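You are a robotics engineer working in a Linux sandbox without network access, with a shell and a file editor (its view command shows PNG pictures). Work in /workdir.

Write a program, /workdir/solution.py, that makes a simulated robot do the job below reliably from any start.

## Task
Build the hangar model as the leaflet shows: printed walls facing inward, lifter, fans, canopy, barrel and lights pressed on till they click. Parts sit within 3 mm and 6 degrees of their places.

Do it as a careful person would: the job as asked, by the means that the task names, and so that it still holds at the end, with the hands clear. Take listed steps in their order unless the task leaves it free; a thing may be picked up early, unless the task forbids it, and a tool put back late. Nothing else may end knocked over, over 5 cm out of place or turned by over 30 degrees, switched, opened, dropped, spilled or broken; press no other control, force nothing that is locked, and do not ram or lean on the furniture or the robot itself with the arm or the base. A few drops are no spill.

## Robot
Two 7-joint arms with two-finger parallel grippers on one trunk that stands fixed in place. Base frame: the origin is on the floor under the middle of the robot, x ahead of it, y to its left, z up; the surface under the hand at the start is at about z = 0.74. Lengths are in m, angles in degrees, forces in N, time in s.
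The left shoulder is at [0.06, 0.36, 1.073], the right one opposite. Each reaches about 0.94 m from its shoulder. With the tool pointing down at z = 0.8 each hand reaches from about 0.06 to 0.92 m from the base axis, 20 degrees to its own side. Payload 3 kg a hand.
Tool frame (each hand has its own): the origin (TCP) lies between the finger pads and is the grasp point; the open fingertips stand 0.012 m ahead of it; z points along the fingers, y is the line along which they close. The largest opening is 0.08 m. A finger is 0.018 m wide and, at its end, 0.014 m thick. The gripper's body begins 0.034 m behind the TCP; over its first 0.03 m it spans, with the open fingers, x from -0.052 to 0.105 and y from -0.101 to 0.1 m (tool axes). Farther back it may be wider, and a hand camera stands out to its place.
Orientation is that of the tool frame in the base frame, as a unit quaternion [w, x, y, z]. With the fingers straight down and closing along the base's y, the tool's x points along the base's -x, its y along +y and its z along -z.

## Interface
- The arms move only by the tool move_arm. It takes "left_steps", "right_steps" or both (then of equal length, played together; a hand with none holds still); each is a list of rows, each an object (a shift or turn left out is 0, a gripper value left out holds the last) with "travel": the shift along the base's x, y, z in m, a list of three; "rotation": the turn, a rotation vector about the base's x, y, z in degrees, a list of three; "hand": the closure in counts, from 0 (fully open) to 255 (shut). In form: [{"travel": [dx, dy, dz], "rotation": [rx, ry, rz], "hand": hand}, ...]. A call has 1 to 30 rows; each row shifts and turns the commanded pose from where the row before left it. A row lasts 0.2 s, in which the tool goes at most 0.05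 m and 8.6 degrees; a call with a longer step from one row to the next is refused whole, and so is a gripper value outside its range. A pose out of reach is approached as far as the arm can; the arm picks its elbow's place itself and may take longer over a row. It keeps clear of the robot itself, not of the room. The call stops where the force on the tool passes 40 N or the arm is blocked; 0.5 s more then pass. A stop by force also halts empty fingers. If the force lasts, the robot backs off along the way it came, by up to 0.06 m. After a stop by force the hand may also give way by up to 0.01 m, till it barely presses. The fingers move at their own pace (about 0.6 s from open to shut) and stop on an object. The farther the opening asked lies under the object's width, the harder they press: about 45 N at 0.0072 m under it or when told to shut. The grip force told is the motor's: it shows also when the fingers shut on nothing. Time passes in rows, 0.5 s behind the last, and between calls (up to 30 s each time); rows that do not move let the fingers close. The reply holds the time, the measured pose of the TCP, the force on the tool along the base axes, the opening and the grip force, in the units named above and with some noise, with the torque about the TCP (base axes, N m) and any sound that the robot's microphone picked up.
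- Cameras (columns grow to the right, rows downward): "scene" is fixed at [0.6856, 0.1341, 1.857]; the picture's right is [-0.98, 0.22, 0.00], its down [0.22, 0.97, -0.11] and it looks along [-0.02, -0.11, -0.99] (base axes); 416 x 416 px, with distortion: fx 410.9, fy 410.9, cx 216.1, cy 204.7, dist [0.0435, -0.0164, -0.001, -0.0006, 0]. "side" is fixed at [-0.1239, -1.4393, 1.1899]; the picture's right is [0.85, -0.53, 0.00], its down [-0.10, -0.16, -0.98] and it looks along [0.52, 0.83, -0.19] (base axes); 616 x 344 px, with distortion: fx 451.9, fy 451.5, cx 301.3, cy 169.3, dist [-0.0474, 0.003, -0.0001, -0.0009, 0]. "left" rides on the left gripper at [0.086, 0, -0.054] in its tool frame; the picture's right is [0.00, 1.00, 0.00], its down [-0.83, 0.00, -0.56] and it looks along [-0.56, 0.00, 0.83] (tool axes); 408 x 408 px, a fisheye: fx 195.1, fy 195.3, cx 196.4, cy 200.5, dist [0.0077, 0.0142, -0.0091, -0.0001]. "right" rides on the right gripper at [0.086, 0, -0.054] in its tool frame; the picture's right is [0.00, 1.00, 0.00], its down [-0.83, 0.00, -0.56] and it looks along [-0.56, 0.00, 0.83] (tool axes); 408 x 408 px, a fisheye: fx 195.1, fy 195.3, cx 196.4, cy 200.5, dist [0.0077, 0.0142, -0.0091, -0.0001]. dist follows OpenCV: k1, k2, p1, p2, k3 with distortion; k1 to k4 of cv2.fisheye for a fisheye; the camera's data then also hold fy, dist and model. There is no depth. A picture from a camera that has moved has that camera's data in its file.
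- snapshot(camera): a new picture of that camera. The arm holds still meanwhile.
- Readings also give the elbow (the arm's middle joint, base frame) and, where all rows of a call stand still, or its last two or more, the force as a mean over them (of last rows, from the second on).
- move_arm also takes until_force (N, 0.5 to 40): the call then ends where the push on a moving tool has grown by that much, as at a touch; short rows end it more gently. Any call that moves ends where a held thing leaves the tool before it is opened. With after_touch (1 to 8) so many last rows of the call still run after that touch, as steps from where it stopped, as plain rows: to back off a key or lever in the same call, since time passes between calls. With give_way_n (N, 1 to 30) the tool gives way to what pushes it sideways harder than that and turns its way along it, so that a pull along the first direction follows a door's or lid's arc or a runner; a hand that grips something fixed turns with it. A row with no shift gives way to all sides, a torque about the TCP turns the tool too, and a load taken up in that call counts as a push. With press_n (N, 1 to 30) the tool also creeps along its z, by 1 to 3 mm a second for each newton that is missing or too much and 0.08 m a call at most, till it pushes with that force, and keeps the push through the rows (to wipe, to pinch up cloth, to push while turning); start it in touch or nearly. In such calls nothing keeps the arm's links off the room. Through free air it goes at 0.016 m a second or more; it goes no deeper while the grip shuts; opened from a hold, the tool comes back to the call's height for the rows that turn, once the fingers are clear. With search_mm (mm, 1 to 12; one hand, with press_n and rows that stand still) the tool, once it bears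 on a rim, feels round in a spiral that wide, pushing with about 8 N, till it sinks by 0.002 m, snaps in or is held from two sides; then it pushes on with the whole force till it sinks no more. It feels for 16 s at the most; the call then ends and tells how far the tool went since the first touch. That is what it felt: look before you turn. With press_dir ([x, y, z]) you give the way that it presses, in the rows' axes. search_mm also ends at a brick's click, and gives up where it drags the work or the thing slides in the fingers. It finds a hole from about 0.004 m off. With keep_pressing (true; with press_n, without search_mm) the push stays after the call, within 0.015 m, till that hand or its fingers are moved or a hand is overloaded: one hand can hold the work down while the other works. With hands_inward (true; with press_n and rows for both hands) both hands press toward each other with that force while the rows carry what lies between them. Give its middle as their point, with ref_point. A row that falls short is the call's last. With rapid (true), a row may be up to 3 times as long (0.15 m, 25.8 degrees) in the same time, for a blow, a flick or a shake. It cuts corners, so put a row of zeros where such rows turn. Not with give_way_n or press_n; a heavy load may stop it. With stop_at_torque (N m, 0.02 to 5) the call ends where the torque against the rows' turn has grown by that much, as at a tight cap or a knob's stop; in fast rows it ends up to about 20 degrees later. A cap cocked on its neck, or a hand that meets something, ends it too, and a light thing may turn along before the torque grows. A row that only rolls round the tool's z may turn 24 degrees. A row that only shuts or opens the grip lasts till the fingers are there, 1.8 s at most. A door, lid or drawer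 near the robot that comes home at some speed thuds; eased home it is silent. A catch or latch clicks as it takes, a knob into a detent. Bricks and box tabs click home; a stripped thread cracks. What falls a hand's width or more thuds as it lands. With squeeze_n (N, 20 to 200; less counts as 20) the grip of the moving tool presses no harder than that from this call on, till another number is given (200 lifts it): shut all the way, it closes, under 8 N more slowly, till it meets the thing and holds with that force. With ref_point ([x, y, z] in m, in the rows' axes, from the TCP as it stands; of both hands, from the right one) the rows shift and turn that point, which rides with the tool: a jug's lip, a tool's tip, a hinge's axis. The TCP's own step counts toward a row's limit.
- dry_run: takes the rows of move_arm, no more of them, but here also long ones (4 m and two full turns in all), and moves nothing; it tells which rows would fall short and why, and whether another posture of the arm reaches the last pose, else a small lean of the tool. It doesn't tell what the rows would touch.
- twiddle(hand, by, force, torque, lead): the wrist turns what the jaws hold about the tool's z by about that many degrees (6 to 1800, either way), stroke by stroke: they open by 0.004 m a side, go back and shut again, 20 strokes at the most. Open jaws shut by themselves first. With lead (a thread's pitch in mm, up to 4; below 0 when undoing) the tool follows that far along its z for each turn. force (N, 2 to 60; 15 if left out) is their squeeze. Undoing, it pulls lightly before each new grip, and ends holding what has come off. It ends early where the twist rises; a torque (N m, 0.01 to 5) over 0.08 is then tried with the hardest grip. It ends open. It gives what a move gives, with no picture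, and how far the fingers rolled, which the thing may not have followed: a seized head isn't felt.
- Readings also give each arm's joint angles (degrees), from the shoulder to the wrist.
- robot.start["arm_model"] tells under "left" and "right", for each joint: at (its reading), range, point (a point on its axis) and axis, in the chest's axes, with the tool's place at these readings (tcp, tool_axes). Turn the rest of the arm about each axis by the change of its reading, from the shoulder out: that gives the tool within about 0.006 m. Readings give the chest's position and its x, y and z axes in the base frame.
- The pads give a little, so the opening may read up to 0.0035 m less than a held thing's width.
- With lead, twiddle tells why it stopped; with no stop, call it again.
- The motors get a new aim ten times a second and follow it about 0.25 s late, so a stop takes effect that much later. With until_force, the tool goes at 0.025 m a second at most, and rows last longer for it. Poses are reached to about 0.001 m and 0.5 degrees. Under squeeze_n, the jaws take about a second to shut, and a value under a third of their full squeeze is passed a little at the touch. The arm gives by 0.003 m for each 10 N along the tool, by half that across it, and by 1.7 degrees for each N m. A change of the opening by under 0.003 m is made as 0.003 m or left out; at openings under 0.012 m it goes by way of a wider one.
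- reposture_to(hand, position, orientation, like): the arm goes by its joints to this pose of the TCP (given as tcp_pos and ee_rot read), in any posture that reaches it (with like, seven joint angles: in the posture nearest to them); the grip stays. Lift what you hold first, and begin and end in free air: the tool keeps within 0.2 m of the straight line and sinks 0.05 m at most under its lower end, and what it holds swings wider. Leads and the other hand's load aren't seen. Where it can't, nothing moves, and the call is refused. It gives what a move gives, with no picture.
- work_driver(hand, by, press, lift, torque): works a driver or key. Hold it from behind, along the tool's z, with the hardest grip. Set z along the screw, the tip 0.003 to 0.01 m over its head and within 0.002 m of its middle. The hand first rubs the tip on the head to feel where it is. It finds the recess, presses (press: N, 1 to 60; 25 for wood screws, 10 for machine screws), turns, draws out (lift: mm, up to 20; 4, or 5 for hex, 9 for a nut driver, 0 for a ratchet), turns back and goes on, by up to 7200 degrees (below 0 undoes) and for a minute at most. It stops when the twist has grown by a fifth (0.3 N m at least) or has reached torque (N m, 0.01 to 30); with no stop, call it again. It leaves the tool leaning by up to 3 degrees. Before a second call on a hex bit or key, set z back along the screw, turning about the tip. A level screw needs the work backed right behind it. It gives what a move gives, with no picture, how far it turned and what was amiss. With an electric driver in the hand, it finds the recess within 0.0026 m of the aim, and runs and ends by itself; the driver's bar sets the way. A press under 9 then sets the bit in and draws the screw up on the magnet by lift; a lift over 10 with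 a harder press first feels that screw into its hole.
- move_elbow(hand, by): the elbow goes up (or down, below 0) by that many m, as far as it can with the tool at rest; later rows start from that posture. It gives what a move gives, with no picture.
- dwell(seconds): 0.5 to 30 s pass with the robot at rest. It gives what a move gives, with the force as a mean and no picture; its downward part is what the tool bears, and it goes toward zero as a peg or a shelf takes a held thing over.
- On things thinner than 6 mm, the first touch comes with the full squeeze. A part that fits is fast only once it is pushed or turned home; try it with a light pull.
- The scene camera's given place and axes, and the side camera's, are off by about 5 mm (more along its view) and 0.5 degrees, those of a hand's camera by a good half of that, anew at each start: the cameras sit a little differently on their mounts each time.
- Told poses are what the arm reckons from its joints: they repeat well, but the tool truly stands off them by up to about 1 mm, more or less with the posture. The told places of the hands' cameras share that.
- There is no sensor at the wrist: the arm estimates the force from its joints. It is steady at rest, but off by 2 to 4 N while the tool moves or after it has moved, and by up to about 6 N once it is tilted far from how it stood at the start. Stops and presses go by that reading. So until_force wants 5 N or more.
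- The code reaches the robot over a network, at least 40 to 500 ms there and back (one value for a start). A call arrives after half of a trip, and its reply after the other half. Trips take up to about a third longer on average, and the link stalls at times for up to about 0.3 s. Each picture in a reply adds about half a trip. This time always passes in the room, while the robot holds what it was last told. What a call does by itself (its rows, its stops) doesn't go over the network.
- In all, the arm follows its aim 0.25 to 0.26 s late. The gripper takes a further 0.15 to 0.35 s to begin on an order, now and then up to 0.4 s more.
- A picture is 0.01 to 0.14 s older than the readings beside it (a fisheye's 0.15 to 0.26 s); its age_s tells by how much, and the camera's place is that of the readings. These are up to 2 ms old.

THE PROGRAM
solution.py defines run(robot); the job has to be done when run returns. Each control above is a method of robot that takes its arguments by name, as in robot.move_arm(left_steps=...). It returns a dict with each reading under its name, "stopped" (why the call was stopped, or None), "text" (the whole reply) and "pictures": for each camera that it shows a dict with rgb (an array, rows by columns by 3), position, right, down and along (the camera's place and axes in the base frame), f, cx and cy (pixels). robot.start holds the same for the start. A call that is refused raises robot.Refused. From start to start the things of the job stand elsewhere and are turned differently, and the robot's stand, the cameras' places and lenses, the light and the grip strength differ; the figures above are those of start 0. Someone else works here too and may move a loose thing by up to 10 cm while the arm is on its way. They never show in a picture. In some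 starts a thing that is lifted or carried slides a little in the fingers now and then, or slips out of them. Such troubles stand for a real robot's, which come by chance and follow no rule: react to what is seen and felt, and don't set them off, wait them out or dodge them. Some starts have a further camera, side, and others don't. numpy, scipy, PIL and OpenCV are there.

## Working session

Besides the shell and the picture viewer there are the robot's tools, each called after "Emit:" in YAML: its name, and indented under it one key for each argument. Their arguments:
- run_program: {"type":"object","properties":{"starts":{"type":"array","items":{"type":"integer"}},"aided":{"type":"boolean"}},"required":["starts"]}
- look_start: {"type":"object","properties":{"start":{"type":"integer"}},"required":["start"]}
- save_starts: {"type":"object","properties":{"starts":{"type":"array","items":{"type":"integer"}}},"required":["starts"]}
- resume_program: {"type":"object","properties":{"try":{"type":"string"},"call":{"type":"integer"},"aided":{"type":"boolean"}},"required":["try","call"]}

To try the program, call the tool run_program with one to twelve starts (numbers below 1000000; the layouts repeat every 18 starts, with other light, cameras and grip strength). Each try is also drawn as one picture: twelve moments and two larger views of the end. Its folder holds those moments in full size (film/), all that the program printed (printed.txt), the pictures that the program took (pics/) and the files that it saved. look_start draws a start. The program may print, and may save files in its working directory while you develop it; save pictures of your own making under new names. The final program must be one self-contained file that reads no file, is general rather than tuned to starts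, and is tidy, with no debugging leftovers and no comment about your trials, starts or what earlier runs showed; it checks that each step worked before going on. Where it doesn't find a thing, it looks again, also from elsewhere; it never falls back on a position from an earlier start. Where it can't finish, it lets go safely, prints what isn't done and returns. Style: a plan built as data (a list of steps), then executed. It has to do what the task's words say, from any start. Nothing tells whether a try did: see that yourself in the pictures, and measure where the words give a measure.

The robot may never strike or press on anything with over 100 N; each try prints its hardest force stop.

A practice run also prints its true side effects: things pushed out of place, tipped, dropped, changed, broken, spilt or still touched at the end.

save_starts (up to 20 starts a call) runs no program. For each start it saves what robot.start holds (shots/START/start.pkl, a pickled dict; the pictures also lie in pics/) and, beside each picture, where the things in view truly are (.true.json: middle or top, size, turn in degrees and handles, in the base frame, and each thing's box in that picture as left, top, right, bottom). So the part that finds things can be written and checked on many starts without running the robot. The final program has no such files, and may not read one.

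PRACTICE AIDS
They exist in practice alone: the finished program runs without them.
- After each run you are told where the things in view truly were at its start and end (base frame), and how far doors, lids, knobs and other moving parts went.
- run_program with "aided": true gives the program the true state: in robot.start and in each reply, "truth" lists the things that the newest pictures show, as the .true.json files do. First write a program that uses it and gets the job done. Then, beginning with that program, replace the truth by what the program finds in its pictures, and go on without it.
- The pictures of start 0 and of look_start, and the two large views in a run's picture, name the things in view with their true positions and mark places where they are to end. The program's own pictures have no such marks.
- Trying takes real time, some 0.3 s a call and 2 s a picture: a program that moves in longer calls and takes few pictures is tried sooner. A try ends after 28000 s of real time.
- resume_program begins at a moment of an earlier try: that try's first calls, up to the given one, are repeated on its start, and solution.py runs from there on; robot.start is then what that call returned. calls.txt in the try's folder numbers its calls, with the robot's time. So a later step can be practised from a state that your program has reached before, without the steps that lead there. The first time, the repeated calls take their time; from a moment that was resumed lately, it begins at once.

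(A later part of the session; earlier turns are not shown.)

```bash
cd /workdir; wc -l src/*; ls runs | tail -30
```

```text
   238 src/p1_geom.py
   183 src/p2_models.py
   222 src/p3_vision.py
   299 src/p4_find.py
   213 src/p5_arm.py
   287 src/p6_plan.py
   173 src/p7_bench.py
   519 src/p8_build.py
   119 src/z_debug.py
  2253 total
013_start13
013_start14
013_start15
013_start17
013_start2
013_start3
013_start4
013_start5
013_start8
014_start4
015_start18
015_start20
015_start21
015_start22
015_start28
015_start31
016_start23
017_start18
018_start19
018_start24
018_start26
018_start29
019_start32
019_start33
019_start38
019_start39
019_start40
019_start44
019_start46
019_start49
```

```bash
cd /workdir; cat src/p5_arm.py src/p6_plan.py
```

```text
# ---------------------------------------------------------------- the arms

DOWN = turn(Y, 180)
ROW_TRAVEL, ROW_SINK, ROW_TURN, MAX_ROWS = 0.035, 0.015, 8.0, 30
FULL_OPENING = 0.08
TOOL_LENGTH, WRIST_OFFSET, WRIST_REACH, LINK_RADIUS = 0.207, 0.088, 0.71, 0.11
TOUCH_FORCE = 8


class Trouble(Exception):
    """Something went otherwise than planned; the step is tried again from what is seen."""


def tool_pose(position, yaw=0.0, pitch=0.0):
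    """Fingers down; the camera looks toward the yaw, and the pitch swings the fingers that way."""
    return pose(position) @ turn(Z, yaw) @ turn(Y, -pitch) @ DOWN


class Chain:
    """An arm's joints, to foresee the postures that a path leads through. No joint may go left of the fence."""

    def __init__(self, model, chest):
        self.first, self.limits, self.fence = np.array(model["at"]), np.transpose(model["range"]), np.inf
        self.axes, self.points = model["axis"] @ chest[:3, :3].T, apply(chest, model["point"])
        self.tool = chest @ pose(model["tcp"], np.transpose(model["tool_axes"]))

    def placed(self, angles):
        """The tool's pose, and each joint's axis and place."""
        T, axes, points = np.eye(4), [], []
        for axis, point, angle in zip(self.axes, self.points, np.radians(angles - self.first)):
            axes.append(T[:3, :3] @ axis)
            points.append(T[:3, :3] @ point + T[:3, 3])
            T = swung(T, axes[-1] * angle, points[-1])
        return T @ self.tool, np.array(axes), np.array(points)

    def follow(self, angles, poses, margin=1):
        """The angles after a path on which the joints move least. None if one nears a limit or the elbow swings out."""
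        for goal in poses + 3 * poses[-1:]:
            tool, axes, points = self.placed(angles)
            slack = np.minimum(angles - self.limits[0], self.limits[1] - angles).min()
            if slack < 3 * margin or points[:, 1].max() > self.fence - 0.005 * margin or abs(axes[3, 2]) > 0.65:
                return None
            rates = np.hstack([np.cross(axes, tool[:3, 3] - points), axes])
            miss = np.r_[(goal - tool)[:3, 3], rotation_vector(goal[:3, :3] @ tool[:3, :3].T)]
            angles = angles + np.degrees(rates @ np.linalg.solve(rates.T @ rates + 1e-6 * np.eye(6), miss))
        return angles if np.abs(miss).max() < MM else None


class Arm:
    """One arm. It keeps track of the pose it was last told (aim) and of what it holds."""

    def __init__(self, robot, hand):
        self.robot, self.hand, self.side = robot, hand, SIDE[hand]
        self.reply = robot.start
        self.aim = self.tool
        chest = pose(robot.start["chest position"], np.transpose(robot.start["chest axes"]))
        self.chain = Chain(robot.start["arm_model"][hand], chest)
        self.shoulder = self.chain.points[0]
        self.home = tool_pose(self.shoulder + (0.33, -0.02 * self.side, -0.07))
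        self.home_angles = self.chain.follow(self.chain.first, self.between(self.aim, self.home))
        self.mount = inverse(self.tool) @ told_camera_pose(robot.snapshot(camera=hand)["pictures"][hand])
        self.grey = 100.0
        self.load = self.grasp = self.first_grasp = self.source = None
        self.clicks = 0

    def reading(self, name):
        return np.array(self.reply[f"{self.hand}_{name}"])

    @property
    def tool(self):
        return pose(self.reading("tcp_pos"), Rotation.from_quat(np.roll(self.reading("ee_rot"), -1)).as_matrix())

    @property
    def opening(self):
        return float(self.reading("opening"))

    def wrist(self, tools):
        """The way from the shoulder to the wrist joint."""
        z = tools[..., :3, 2]
        flange = tools[..., :3, 3] - TOOL_LENGTH * z - self.shoulder
        return flange - WRIST_OFFSET * unit(flange - z * (flange * z).sum(-1, keepdims=True))

    def joint_points(self, tool):
        return self.shoulder + self.wrist(tool) + JOINT_POINTS

    def posture(self, tools):
        """The wrist's distance from the shoulder, the tool's lean, and its yaw with the arm's own heading."""
        x, z, wrist = tools[..., :3, 0], tools[..., :3, 2], self.wrist(tools)
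        ahead = heading(wrist.T)
        yaw = heading(((z - Z) * -x[..., 2:] / (1 - z[..., 2:] + 1e-9) - x).T)
        middle = ahead - 45 * self.side
        lean = np.degrees(np.arccos(np.clip(-z[..., 2], -1, 1)))
        return np.linalg.norm(wrist, axis=-1), lean, middle + wrapped(yaw - middle), ahead

    def strain(self, tools):
        """A cost for standing at each tool pose; infinite out of reach."""
        stretch, lean, yaw, ahead = self.posture(tools)
        twist = np.abs(yaw - ahead + 45 * self.side)
        cost = stretch + np.maximum(stretch - 0.66, 0) / 0.04 + lean / 40 + np.abs(yaw - ahead) / 400
        return np.where((stretch < WRIST_REACH) & (stretch > 0.24) & (twist < 152 - lean / 2) & (lean < 56),
                        cost, np.inf)

    def between(self, A, B, travel=ROW_TRAVEL, swing=ROW_TURN):
        """Poses from A to B that turn the way the wrist can go."""
        a, b = (np.r_[T[:3, 3], swing_onto(-Z, T[:3, 2]), self.posture(T)[2]] for T in (A, B))
        angle = np.degrees(np.linalg.norm(b[3:6] - a[3:6])) + abs(b[6] - a[6])
        n = int(np.ceil(max(np.linalg.norm(b[:3] - a[:3]) / travel, angle / swing, 1)))
        return [pose(c[:3], cv2.Rodrigues(c[3:6])[0]) @ turn(Z, c[6]) @ DOWN for c in np.linspace(a, b, n + 1)[1:]]

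    def at_ease(self, tool):
        """Whether the arm gets from its home to this pose with room to spare."""
        if tool[2, 2] < -0.99:
            return (self.shoulder + self.wrist(tool))[1] < self.chain.fence - 0.015
        return self.chain.follow(self.home_angles, self.between(self.home, tool, 0.08, 20), 3) is not None

    def path(self, waypoints, travel=ROW_TRAVEL):
        poses = [self.aim]
        for T in waypoints:
            sinking = T[2, 3] < poses[-1][2, 3] - MM
            poses += self.between(poses[-1], T, min(travel, ROW_SINK) if sinking else travel) + [T]
        return poses[1:] + poses[-1:]

    def can_follow(self, waypoints):
        return self.chain.follow(self.reading("joint angles"), self.path(waypoints)) is not None

    def rows(self, poses):
        return {f"{self.hand}_steps": [{"travel": (B[:3, 3] - A[:3, 3]).tolist(),
                                        "rotation": np.degrees(rotation_vector(B[:3, :3] @ A[:3, :3].T)).tolist()}
                                       for A, B in zip([self.aim] + poses, poses)]}

    def can_reach(self, *waypoints):
        poses = [self.aim]
        for T in waypoints:
            poses += self.between(poses[-1], T, 0.3, 45)
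        try:
            return "fall short" not in self.robot.dry_run(**self.rows(poses[1:]))["text"]
        except self.robot.Refused:
            return False

    def command(self, control="move_arm", **arguments):
        try:
            self.reply = getattr(self.robot, control)(**arguments)
        except self.robot.Refused as refusal:
            raise Trouble(f"the {self.hand} arm refuses: {refusal}") from refusal
        self.clicks += any(word in str(self.reply.get("heard")) for word in ("snap", "click"))
        return self.reply["stopped"]

    def send(self, poses, **options):
        """Plays the poses. Tells why the arm stopped on the way, if it did."""
        for k in range(0, len(poses), MAX_ROWS):
            part, start = poses[k:k + MAX_ROWS], self.aim
            stopped, self.aim = self.command(**self.rows(part), **options), part[-1]
            distance, angle = gap(self.aim, self.tool)
            if stopped and "row's line" in stopped:
                way = unit(part[-1][:3, 3] - start[:3, 3])
                self.aim = shifted(start, way * (way @ (self.tool - start)[:3, 3]))
            elif stopped or distance > 0.015 or angle > 5:
                stopped, self.aim = stopped or "it fell short", self.tool
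            if gap(self.aim, self.tool)[0] > 4 * MM:
                self.aim = pose(self.tool[:3, 3], self.aim[:3, :3])
            if stopped:
                return stopped
        return None

    def move(self, *waypoints, travel=ROW_TRAVEL, **options):
        stopped = self.send(self.path(waypoints, travel), **options)
        if stopped:
            raise Trouble(f"the {self.hand} arm: {stopped}")

    def straighten(self):
        """At home, undoes the drift that the posture and the aim have gathered."""
        stopped = self.command("reposture_to", hand=self.hand, position=self.home[:3, 3].tolist(),
                               orientation=[0, 0, 1, 0], like=self.home_angles.tolist())
        self.aim = self.tool if stopped else self.home

    def ease(self, *waypoints):
        """A slow move close to things, which ends at a touch."""
        self.move(*waypoints, travel=3 * MM, until_force=TOUCH_FORCE + 3)

    def feel(self, shift, force=TOUCH_FORCE, travel=1.5 * MM):
        """Goes straight on till the tool meets that force. Tells whether it did."""
        stopped = self.send(self.between(self.aim, shifted(self.aim, shift), travel), until_force=force)
        if stopped and "force" not in stopped:
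            raise Trouble(f"the {self.hand} arm: {stopped}")
        return bool(stopped)

    def settle(self, goal, point=(0, 0, 0), within=0.3 * MM):
        """Comes down onto the goal again and again, making up for what the point (tool axes) missed the last time."""
        for gain in (1, 0.9, 0.6, 0.6, 0.5, 0.5, 0.5):
            roll = np.degrees(twist_between(self.tool, goal)[5])
            miss = apply(goal, point) - apply(self.tool @ turn(Z, roll), point)
            if np.linalg.norm(miss[:2]) < within and abs(roll) < within / MM and miss[2] > -MM:
                return
            aim = shifted(self.aim @ turn(Z, gain * roll), gain * miss)
            self.ease(shifted(aim, Z * 7 * MM), aim)
            within *= 1.08

    def press(self, force):
        """Pushes down, giving way sideways, and eases off again."""
        for push in (force, 3):
            self.send([self.aim] * 6, press_n=push, press_dir=[0, 0, -1], give_way_n=2)
        self.aim = self.tool

    def grip(self, opening):
        counts = int(np.clip(255 * (1 - opening / FULL_OPENING), 0, 255))
        if self.command(**{f"{self.hand}_steps": [{"hand": counts}, {}, {}, {}]}):
            self.aim = self.tool

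    def look(self):
        picture = self.robot.snapshot(camera=self.hand)["pictures"][self.hand]
        return View(picture, self.tool, self.mount, self.opening, self.grey)


# ---------------------------------------------------------------- room for the hand

TABLE_HALF_WIDTH, TABLE_BEHIND, TABLE_IN_FRONT = 0.62, 0.37, 0.38


class Relief:
    """The height of everything on the table. Beyond the table's sides and back, nothing may go."""
    CELL = 1.5 * MM

    def __init__(self, middle, things):
        self.origin, self.front = middle[:2] - (0.55, TABLE_HALF_WIDTH), middle[0] - TABLE_IN_FRONT
        self.grid = ground_grid((self.origin[0], middle[0] + TABLE_BEHIND),
                                (self.origin[1], middle[1] + TABLE_HALF_WIDTH), 0, self.CELL)
        heights = np.full(self.grid.shape[:2], TABLE_Z, np.float32)
        heights[-1] = heights[:, 0] = heights[:, -1] = 2
        for thing in things:
            for solid in thing.kind.shape.solids:
                i, j = self.cells(apply(thing.pose, solid.corners))
                patch = np.s_[max(i.min() - 1, 0):i.max() + 2, max(j.min() - 1, 0):j.max() + 2]
                normals = solid.normals @ thing.pose[:3, :3].T
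                rise = np.where(np.abs(normals[:, 2]) < 1e-6, 1e-6, normals[:, 2])
                offsets = solid.offsets + self.CELL / 2 * np.linalg.norm(normals[:, :2], axis=1)
                cuts = (offsets - (self.grid[patch] - thing.pose[:3, 3]) @ normals.T) / rise
                top, bottom = cuts[..., rise > 0].min(-1), cuts[..., rise < 0].max(-1)
                heights[patch] = np.maximum(heights[patch], np.where(top > bottom, top, 0))
        self.maps = {0: heights}

    def cells(self, points):
        index = np.int32((points[..., :2] - self.origin) / self.CELL + 0.5)
        return tuple(np.clip(index[..., k], 0, self.grid.shape[k] - 1) for k in (0, 1))

    def clearance(self, points, margin):
        """How high the lowest of the points stands over all that is within the margin (mm) of it sideways."""
        if margin not in self.maps:
            size = 2 * round(margin * MM / self.CELL) + 1
            self.maps[margin] = cv2.dilate(self.maps[0], cv2.getStructuringElement(cv2.MORPH_ELLIPSE, (size, size)))
        return (points[..., 2] - self.maps[margin][self.cells(points)]).min(-1)

    def crowding(self, tool, hold):
        """A cost for how little room the hand has here, and how far the fingers may open."""
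        body = apply(tool, BODY_POINTS)
        if self.clearance(body, 3) < 3 * MM:
            return np.inf, None
        cost = 1.5 * (self.clearance(body, 7) < 5 * MM) + 0.4 * (self.clearance(body, 15) < 10 * MM)
        cost += 0.6 * (self.clearance(apply(tool, SIGHT_LINE), 1.5) < 0)
        options = [(np.inf, None)]
        for opening in hold.openings:
            fingers, extra = apply(tool, finger_points(hold.width, opening)), 0.5 * (opening < hold.width + 10 * MM)
            free = self.clearance(fingers, 1.5)
            if free > 0.8 * MM:
                extra += 0.3 * (free < 2 * MM) + (self.clearance(fingers, 4.5) < 0.8 * MM)
                options.append((cost + extra, opening))
        return min(options, key=lambda option: option[0])


# ---------------------------------------------------------------- choosing grasps

@dataclass(eq=False)
class Hold:
    """A way to hold a kind of part: the part's pose in the tool's axes."""
    grasp: np.ndarray
    width: float
    openings: list
    cost: float


@cache
def holds_for(kind):
    holds = []
    for grip, sign, angle, back in itertools.product(kind.grips, (1, -1), range(0, 360, 10), (0, 2.5, 5, 7, 9)):
        y, z = sign * grip.axis, -X if grip.axis[2] else -Z
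        tool = pose(np.array(grip.point) * MM, np.c_[np.cross(y, z), y, z]) @ turn(Y, angle)
        tool = tool @ pose(-Z * (PAD_CENTRE + back * MM))
        if (len(kind.ups) == 1 or grip.axis[2]) and abs(wrapped(angle)) > 30:
            continue
        openings = [opening for opening in np.minimum((grip.width + np.array([16, 8])) * MM, FULL_OPENING)
                    if kind.shape.distance(apply(tool, finger_points(opening))).min() > 2.5 * MM]
        points = apply(tool, np.vstack([BODY_POINTS, finger_points((grip.width + 4) * MM)]))
        points = points[np.linalg.norm(points - kind.shape.centre, axis=1) < kind.shape.radius + 5 * MM]
        if openings and (kind.shape.distance(points) > 1 * MM).all():
            holds.append(Hold(inverse(tool), grip.width * MM, openings, grip.cost + 0.006 * back ** 2))
    return holds


@dataclass
class Stance:
    """An arm at a part: the part's pose as the hold counts it, and how far the fingers open there."""
    cost: float
    arm: Arm = None
    hold: Hold = None
    part: np.ndarray = None
    opening: float = None

    @property
    def tool(self):
        return self.part @ inverse(self.hold.grasp)


NO_STANCE = Stance(np.inf)


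@dataclass
class Transfer:
    """One carry of a part. The cost counts the carries that have to follow it, too."""
    cost: float
    pick: Stance = None
    place: Stance = None
    final: bool = False


NO_TRANSFER = Transfer(np.inf)


def cheapest(options, otherwise):
    return min(options, key=lambda option: option.cost, default=otherwise)


class Planner:
    """Finds how to bring a part to its goal, setting it down on the way to take it anew where needed.

    Doubts are extra costs for stances that have failed, each as (arm, tool pose, cost)."""

    def __init__(self, arms, relief, floor, kind, goal, doubts):
        self.arms, self.relief, self.floor, self.kind, self.goal, self.doubts = arms, relief, floor, kind, goal, doubts
        self.holds = holds_for(kind)
        self.tools = np.array([inverse(hold.grasp) for hold in self.holds])
        self.finals, self.known = {}, {}

    def stance(self, arm, hold, parts):
        """The best of these equal poses of the part to hold it at."""
        tools, best = parts @ inverse(hold.grasp), NO_STANCE
        strains = arm.strain(tools) + 3 * np.abs(tools[:, 2, 1])
        for k in np.argsort(strains):
            if strains[k] >= best.cost or abs(tools[k, 2, 1]) > 0.6:
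                break
            if self.relief.clearance(arm.joint_points(tools[k]), 15) < 5 * MM:
                continue
            crowding, opening = self.relief.crowding(tools[k], hold)
            cost = strains[k] + crowding + sum(extra for other, T, extra in self.doubts
                                               if arm is other and np.less(gap(tools[k], T), (0.02, 15)).all())
            if cost < best.cost and arm.at_ease(tools[k]):
                best = Stance(cost, arm, hold, parts[k], opening)
        return best

    def candidates(self, T):
        """The equal poses of a part at rest, and the holds that come at it from above, the most upright first."""
        if self.kind.fold == ROUND and abs(T[2, 2]) < 0.99:
            T = T @ turn(Z, heading(T[2]))
        parts = T @ self.kind.symmetries
        rising = np.einsum("pi,hij->phj", parts[:, 2, :3], self.tools[:, :3, :3])
        downward = np.where(np.abs(rising[..., 1]) < (0.1 if self.kind.fold == ROUND else 0.6), -rising[..., 2], 0)
        downward = downward.max(0)
        return parts, [self.holds[k] for k in np.argsort(-downward, kind="stable") if downward[k] > 0.55]

    def direct(self, T):
        parts, holds = self.candidates(T)
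        best = NO_TRANSFER
        for hold, arm in itertools.product(holds, self.arms):
            lean = np.degrees(np.arccos(np.clip(-hold.grasp[2, 2], -1, 1)))
            if lean > 31 or hold.cost + lean / 15 + 1 > best.cost:
                continue
            if (arm, hold) not in self.finals:
                goals = self.goal @ self.kind.symmetries[:self.kind.fold]
                self.finals[arm, hold] = self.stance(arm, hold, goals)
            place = self.finals[arm, hold]
            cost = hold.cost + lean / 15 + place.cost
            if cost + 0.4 < best.cost:
                pick = self.stance(arm, hold, parts)
                best = cheapest([best, Transfer(cost + pick.cost, pick, place, True)], None)
        return best

    def ways_down(self, hold):
        """For each side that the part can be set down on from this hold: a cost, its pose at release and at rest."""
        shape, ways = self.kind.shape, {}
        hand = apply(inverse(hold.grasp), np.vstack([HAND.corners, WRIST.corners]))
        fingers = apply(inverse(hold.grasp), finger_points(hold.width))
        closing, outward = hold.grasp[1, :3], -hold.grasp[2, :3]
        for name, up in enumerate((Z, X, -X, Y, -Y)[:1 if len(self.kind.ups) == 1 else 5]):
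            if abs(up @ closing) > 0.1 or up @ outward < 0.3:
                continue
            rest = swung(pose(-shape.centre), swing_onto(up, Z), np.zeros(3))
            for tilt in (0, 10) if self.kind is PILLAR else (0, 10, 20):
                T = swung(rest, np.radians(tilt) * unit(swing_onto(rest[:3, :3] @ outward, Z)), np.zeros(3))
                lows = [apply(T, points)[:, 2].min() for points in (shape.corners, fingers, hand)]
                drop = max(0.5 * MM, lows[0] - lows[1] + 1.2 * MM, lows[0] - lows[2] + 5.2 * MM)
                lean = np.degrees(np.arccos(min(1, T[2, :3] @ outward)))
                cost = tilt / 15 + drop / (4 * MM) + lean / 40
                if drop < 4 * MM and lean < 52 and cost < ways.get(name, [np.inf])[0]:
                    ways[name] = cost, shifted(T, Z * (drop - lows[0])), rest
        return ways

    def spots(self, near):
        """Free places to set the part down on, with room round them."""
        places, spots = self.relief.grid[150:-130:14, 100:-100:14].reshape(-1, 3).copy(), []
        places[:, 2] = self.floor.height(places)
        disc = np.vstack([circle(r, 0) for r in np.arange(2, min(self.kind.shape.radius / MM + 12, 80), 8)]) * MM
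        places = places[self.vacant(places[:, None] + disc)]
        costs = np.linalg.norm(places - near, axis=1) + np.linalg.norm(places - self.goal[:3, 3], axis=1)
        for radius in (50, 80, 110):
            costs += np.minimum(-self.relief.clearance(places[:, None] + circle(radius, 0) * MM, 15), 0.03) * 5
        for k in np.argsort(costs):
            if len(spots) < 8 and all(np.linalg.norm(places[k] - spot) > 0.1 for spot in spots):
                spots.append(places[k])
        return spots

    def vacant(self, points):
        """Whether a patch of bare table or bare mat lies under the points."""
        floor = self.floor.height(points)
        flat = np.concatenate([points[..., :2], floor[..., None]], -1)
        return ((np.ptp(floor, axis=-1) == 0) & (floor.max(-1) < PLATE_Z - 5 * MM)
                & (self.relief.clearance(flat, 7) > -MM) & (points[..., 0].min(-1) > self.relief.front))

    def by_stages(self, T, stages, spots, onward):
        """The best first carry of a way that sets the part down so many times, then goes on as onward says."""
        if not stages:
            return onward(T)
        (parts, holds), options, best = self.candidates(T), {}, NO_TRANSFER
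        for hold, arm in itertools.product(holds, self.arms):
            if hold not in self.known:
                self.known[hold] = self.ways_down(hold)
            for name, (cost, release, rest) in self.known[hold].items():
                if hold.cost + cost + 0.4 < options.get((arm, name), [np.inf])[0]:
                    pick = self.stance(arm, hold, parts)
                    if hold.cost + cost + pick.cost < options.get((arm, name), [np.inf])[0]:
                        options[arm, name] = hold.cost + cost + pick.cost, name, pick, release, rest
        for cost, name, pick, release, rest in options.values():
            for (k, spot), yaw in itertools.product(enumerate(spots), range(0, 360, 45)):
                frame = pose(spot) @ turn(Z, yaw)
                if cost + 0.1 * k + 1.4 > best.cost or not self.vacant(apply(frame @ rest, self.kind.shape.skin)):
                    continue
                place = self.stance(pick.arm, pick.hold, (frame @ release)[None])
                if cost + place.cost + 0.1 * k + 1 < best.cost:
                    key = stages, name, k, yaw % (360 // self.kind.fold) if name == 0 else yaw
                        lying = self.floor.lowered(self.kind.shape.corners, frame @ rest)
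                        self.known[key] = self.by_stages(lying, stages - 1, spots, onward).cost
                    best = cheapest([best, Transfer(cost + place.cost + 0.1 * k + self.known[key], pick, place)], None)
        return best

    def next_transfer(self, T):
        best = self.direct(T)
        if best.cost > EASY_COST and self.kind not in WALLS:
            spots = self.spots(T[:3, 3])
            best = cheapest([best, self.by_stages(T, 1, spots, self.direct)], None)
            if best.cost == np.inf:
                best = self.by_stages(T, 2, spots[:4], self.direct)
        return best

    def aside(self, T):
        """A carry that only takes the part out of the way."""
        spots = [spot for spot in self.spots(T[:3, 3]) if np.linalg.norm(spot - T[:3, 3]) > 0.15]
        return self.by_stages(T, 1, spots, lambda _: Transfer(1))

    def push(self, point):
        """A stance with the shut fingertips on the point."""
        hold = Hold(inverse(tool_pose(Z * FINGERTIP)), 0, [0], 0)
        turns = np.array([pose(point) @ turn(Z, yaw) for yaw in range(0, 360, 10)])
        return cheapest([self.stance(arm, hold, turns) for arm in self.arms], None)

    def drag(self, T):
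        """For a part with no room to be gripped: a stroke of the shut fingertips on its top, toward the open."""
        shape, best = self.kind.shape, NO_TRANSFER
        skin, hand = apply(T, shape.skin), np.vstack([BODY_POINTS, finger_points(0)])
        top = skin[skin[:, 2] > skin[:, 2].max() - MM]
        long = np.linalg.svd(top - top.mean(0), full_matrices=False)[2][0]
        points = [top.mean(0) + long * np.ptp(top @ long) * k for k in (0, -0.35, 0.35)]
        around = np.vstack([circle(r, 0) for r in (30, 50, 70, 90)]) * MM + top.mean(0)
        for way in (turn(Z, angle)[:3, 0] * DRAG_LENGTH for angle in range(0, 360, 30)):
            if min(self.relief.clearance(skin + way * k, 0) for k in (0.2, 0.4, 0.6, 0.8, 1.1)) < -2 * MM:
                continue
            hemmed = 10 * np.mean(self.relief.clearance((around + way)[:, None], 7) < 0)
            hemmed += min(self.direct(shifted(T, way)).cost, 10)
            for (k, point), yaw, pitch, arm in itertools.product(enumerate(points), range(0, 360, 15), (0, 15, -15),
                                                                 self.arms):
                tool = tool_pose(point, yaw, pitch) @ pose(-Z * FINGERTIP - X * np.sign(pitch) * 9 * MM)
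                tools = np.array([shifted(tool, way * share) for share in np.linspace(0, 1, 5)])
                cost = hemmed + 0.3 * (k > 0) + arm.strain(tools).max()
                if cost < best.cost and self.relief.clearance(apply(tools, hand), 3).min() > 4 * MM:
                    hold = Hold(inverse(tool) @ T, 0, [0], 0)
                    best = Transfer(cost, Stance(0, arm, hold, T, 0), Stance(0, arm, hold, shifted(T, way), 0))
        return best


EASY_COST = 4.5
DRAG_LENGTH = 0.06
```

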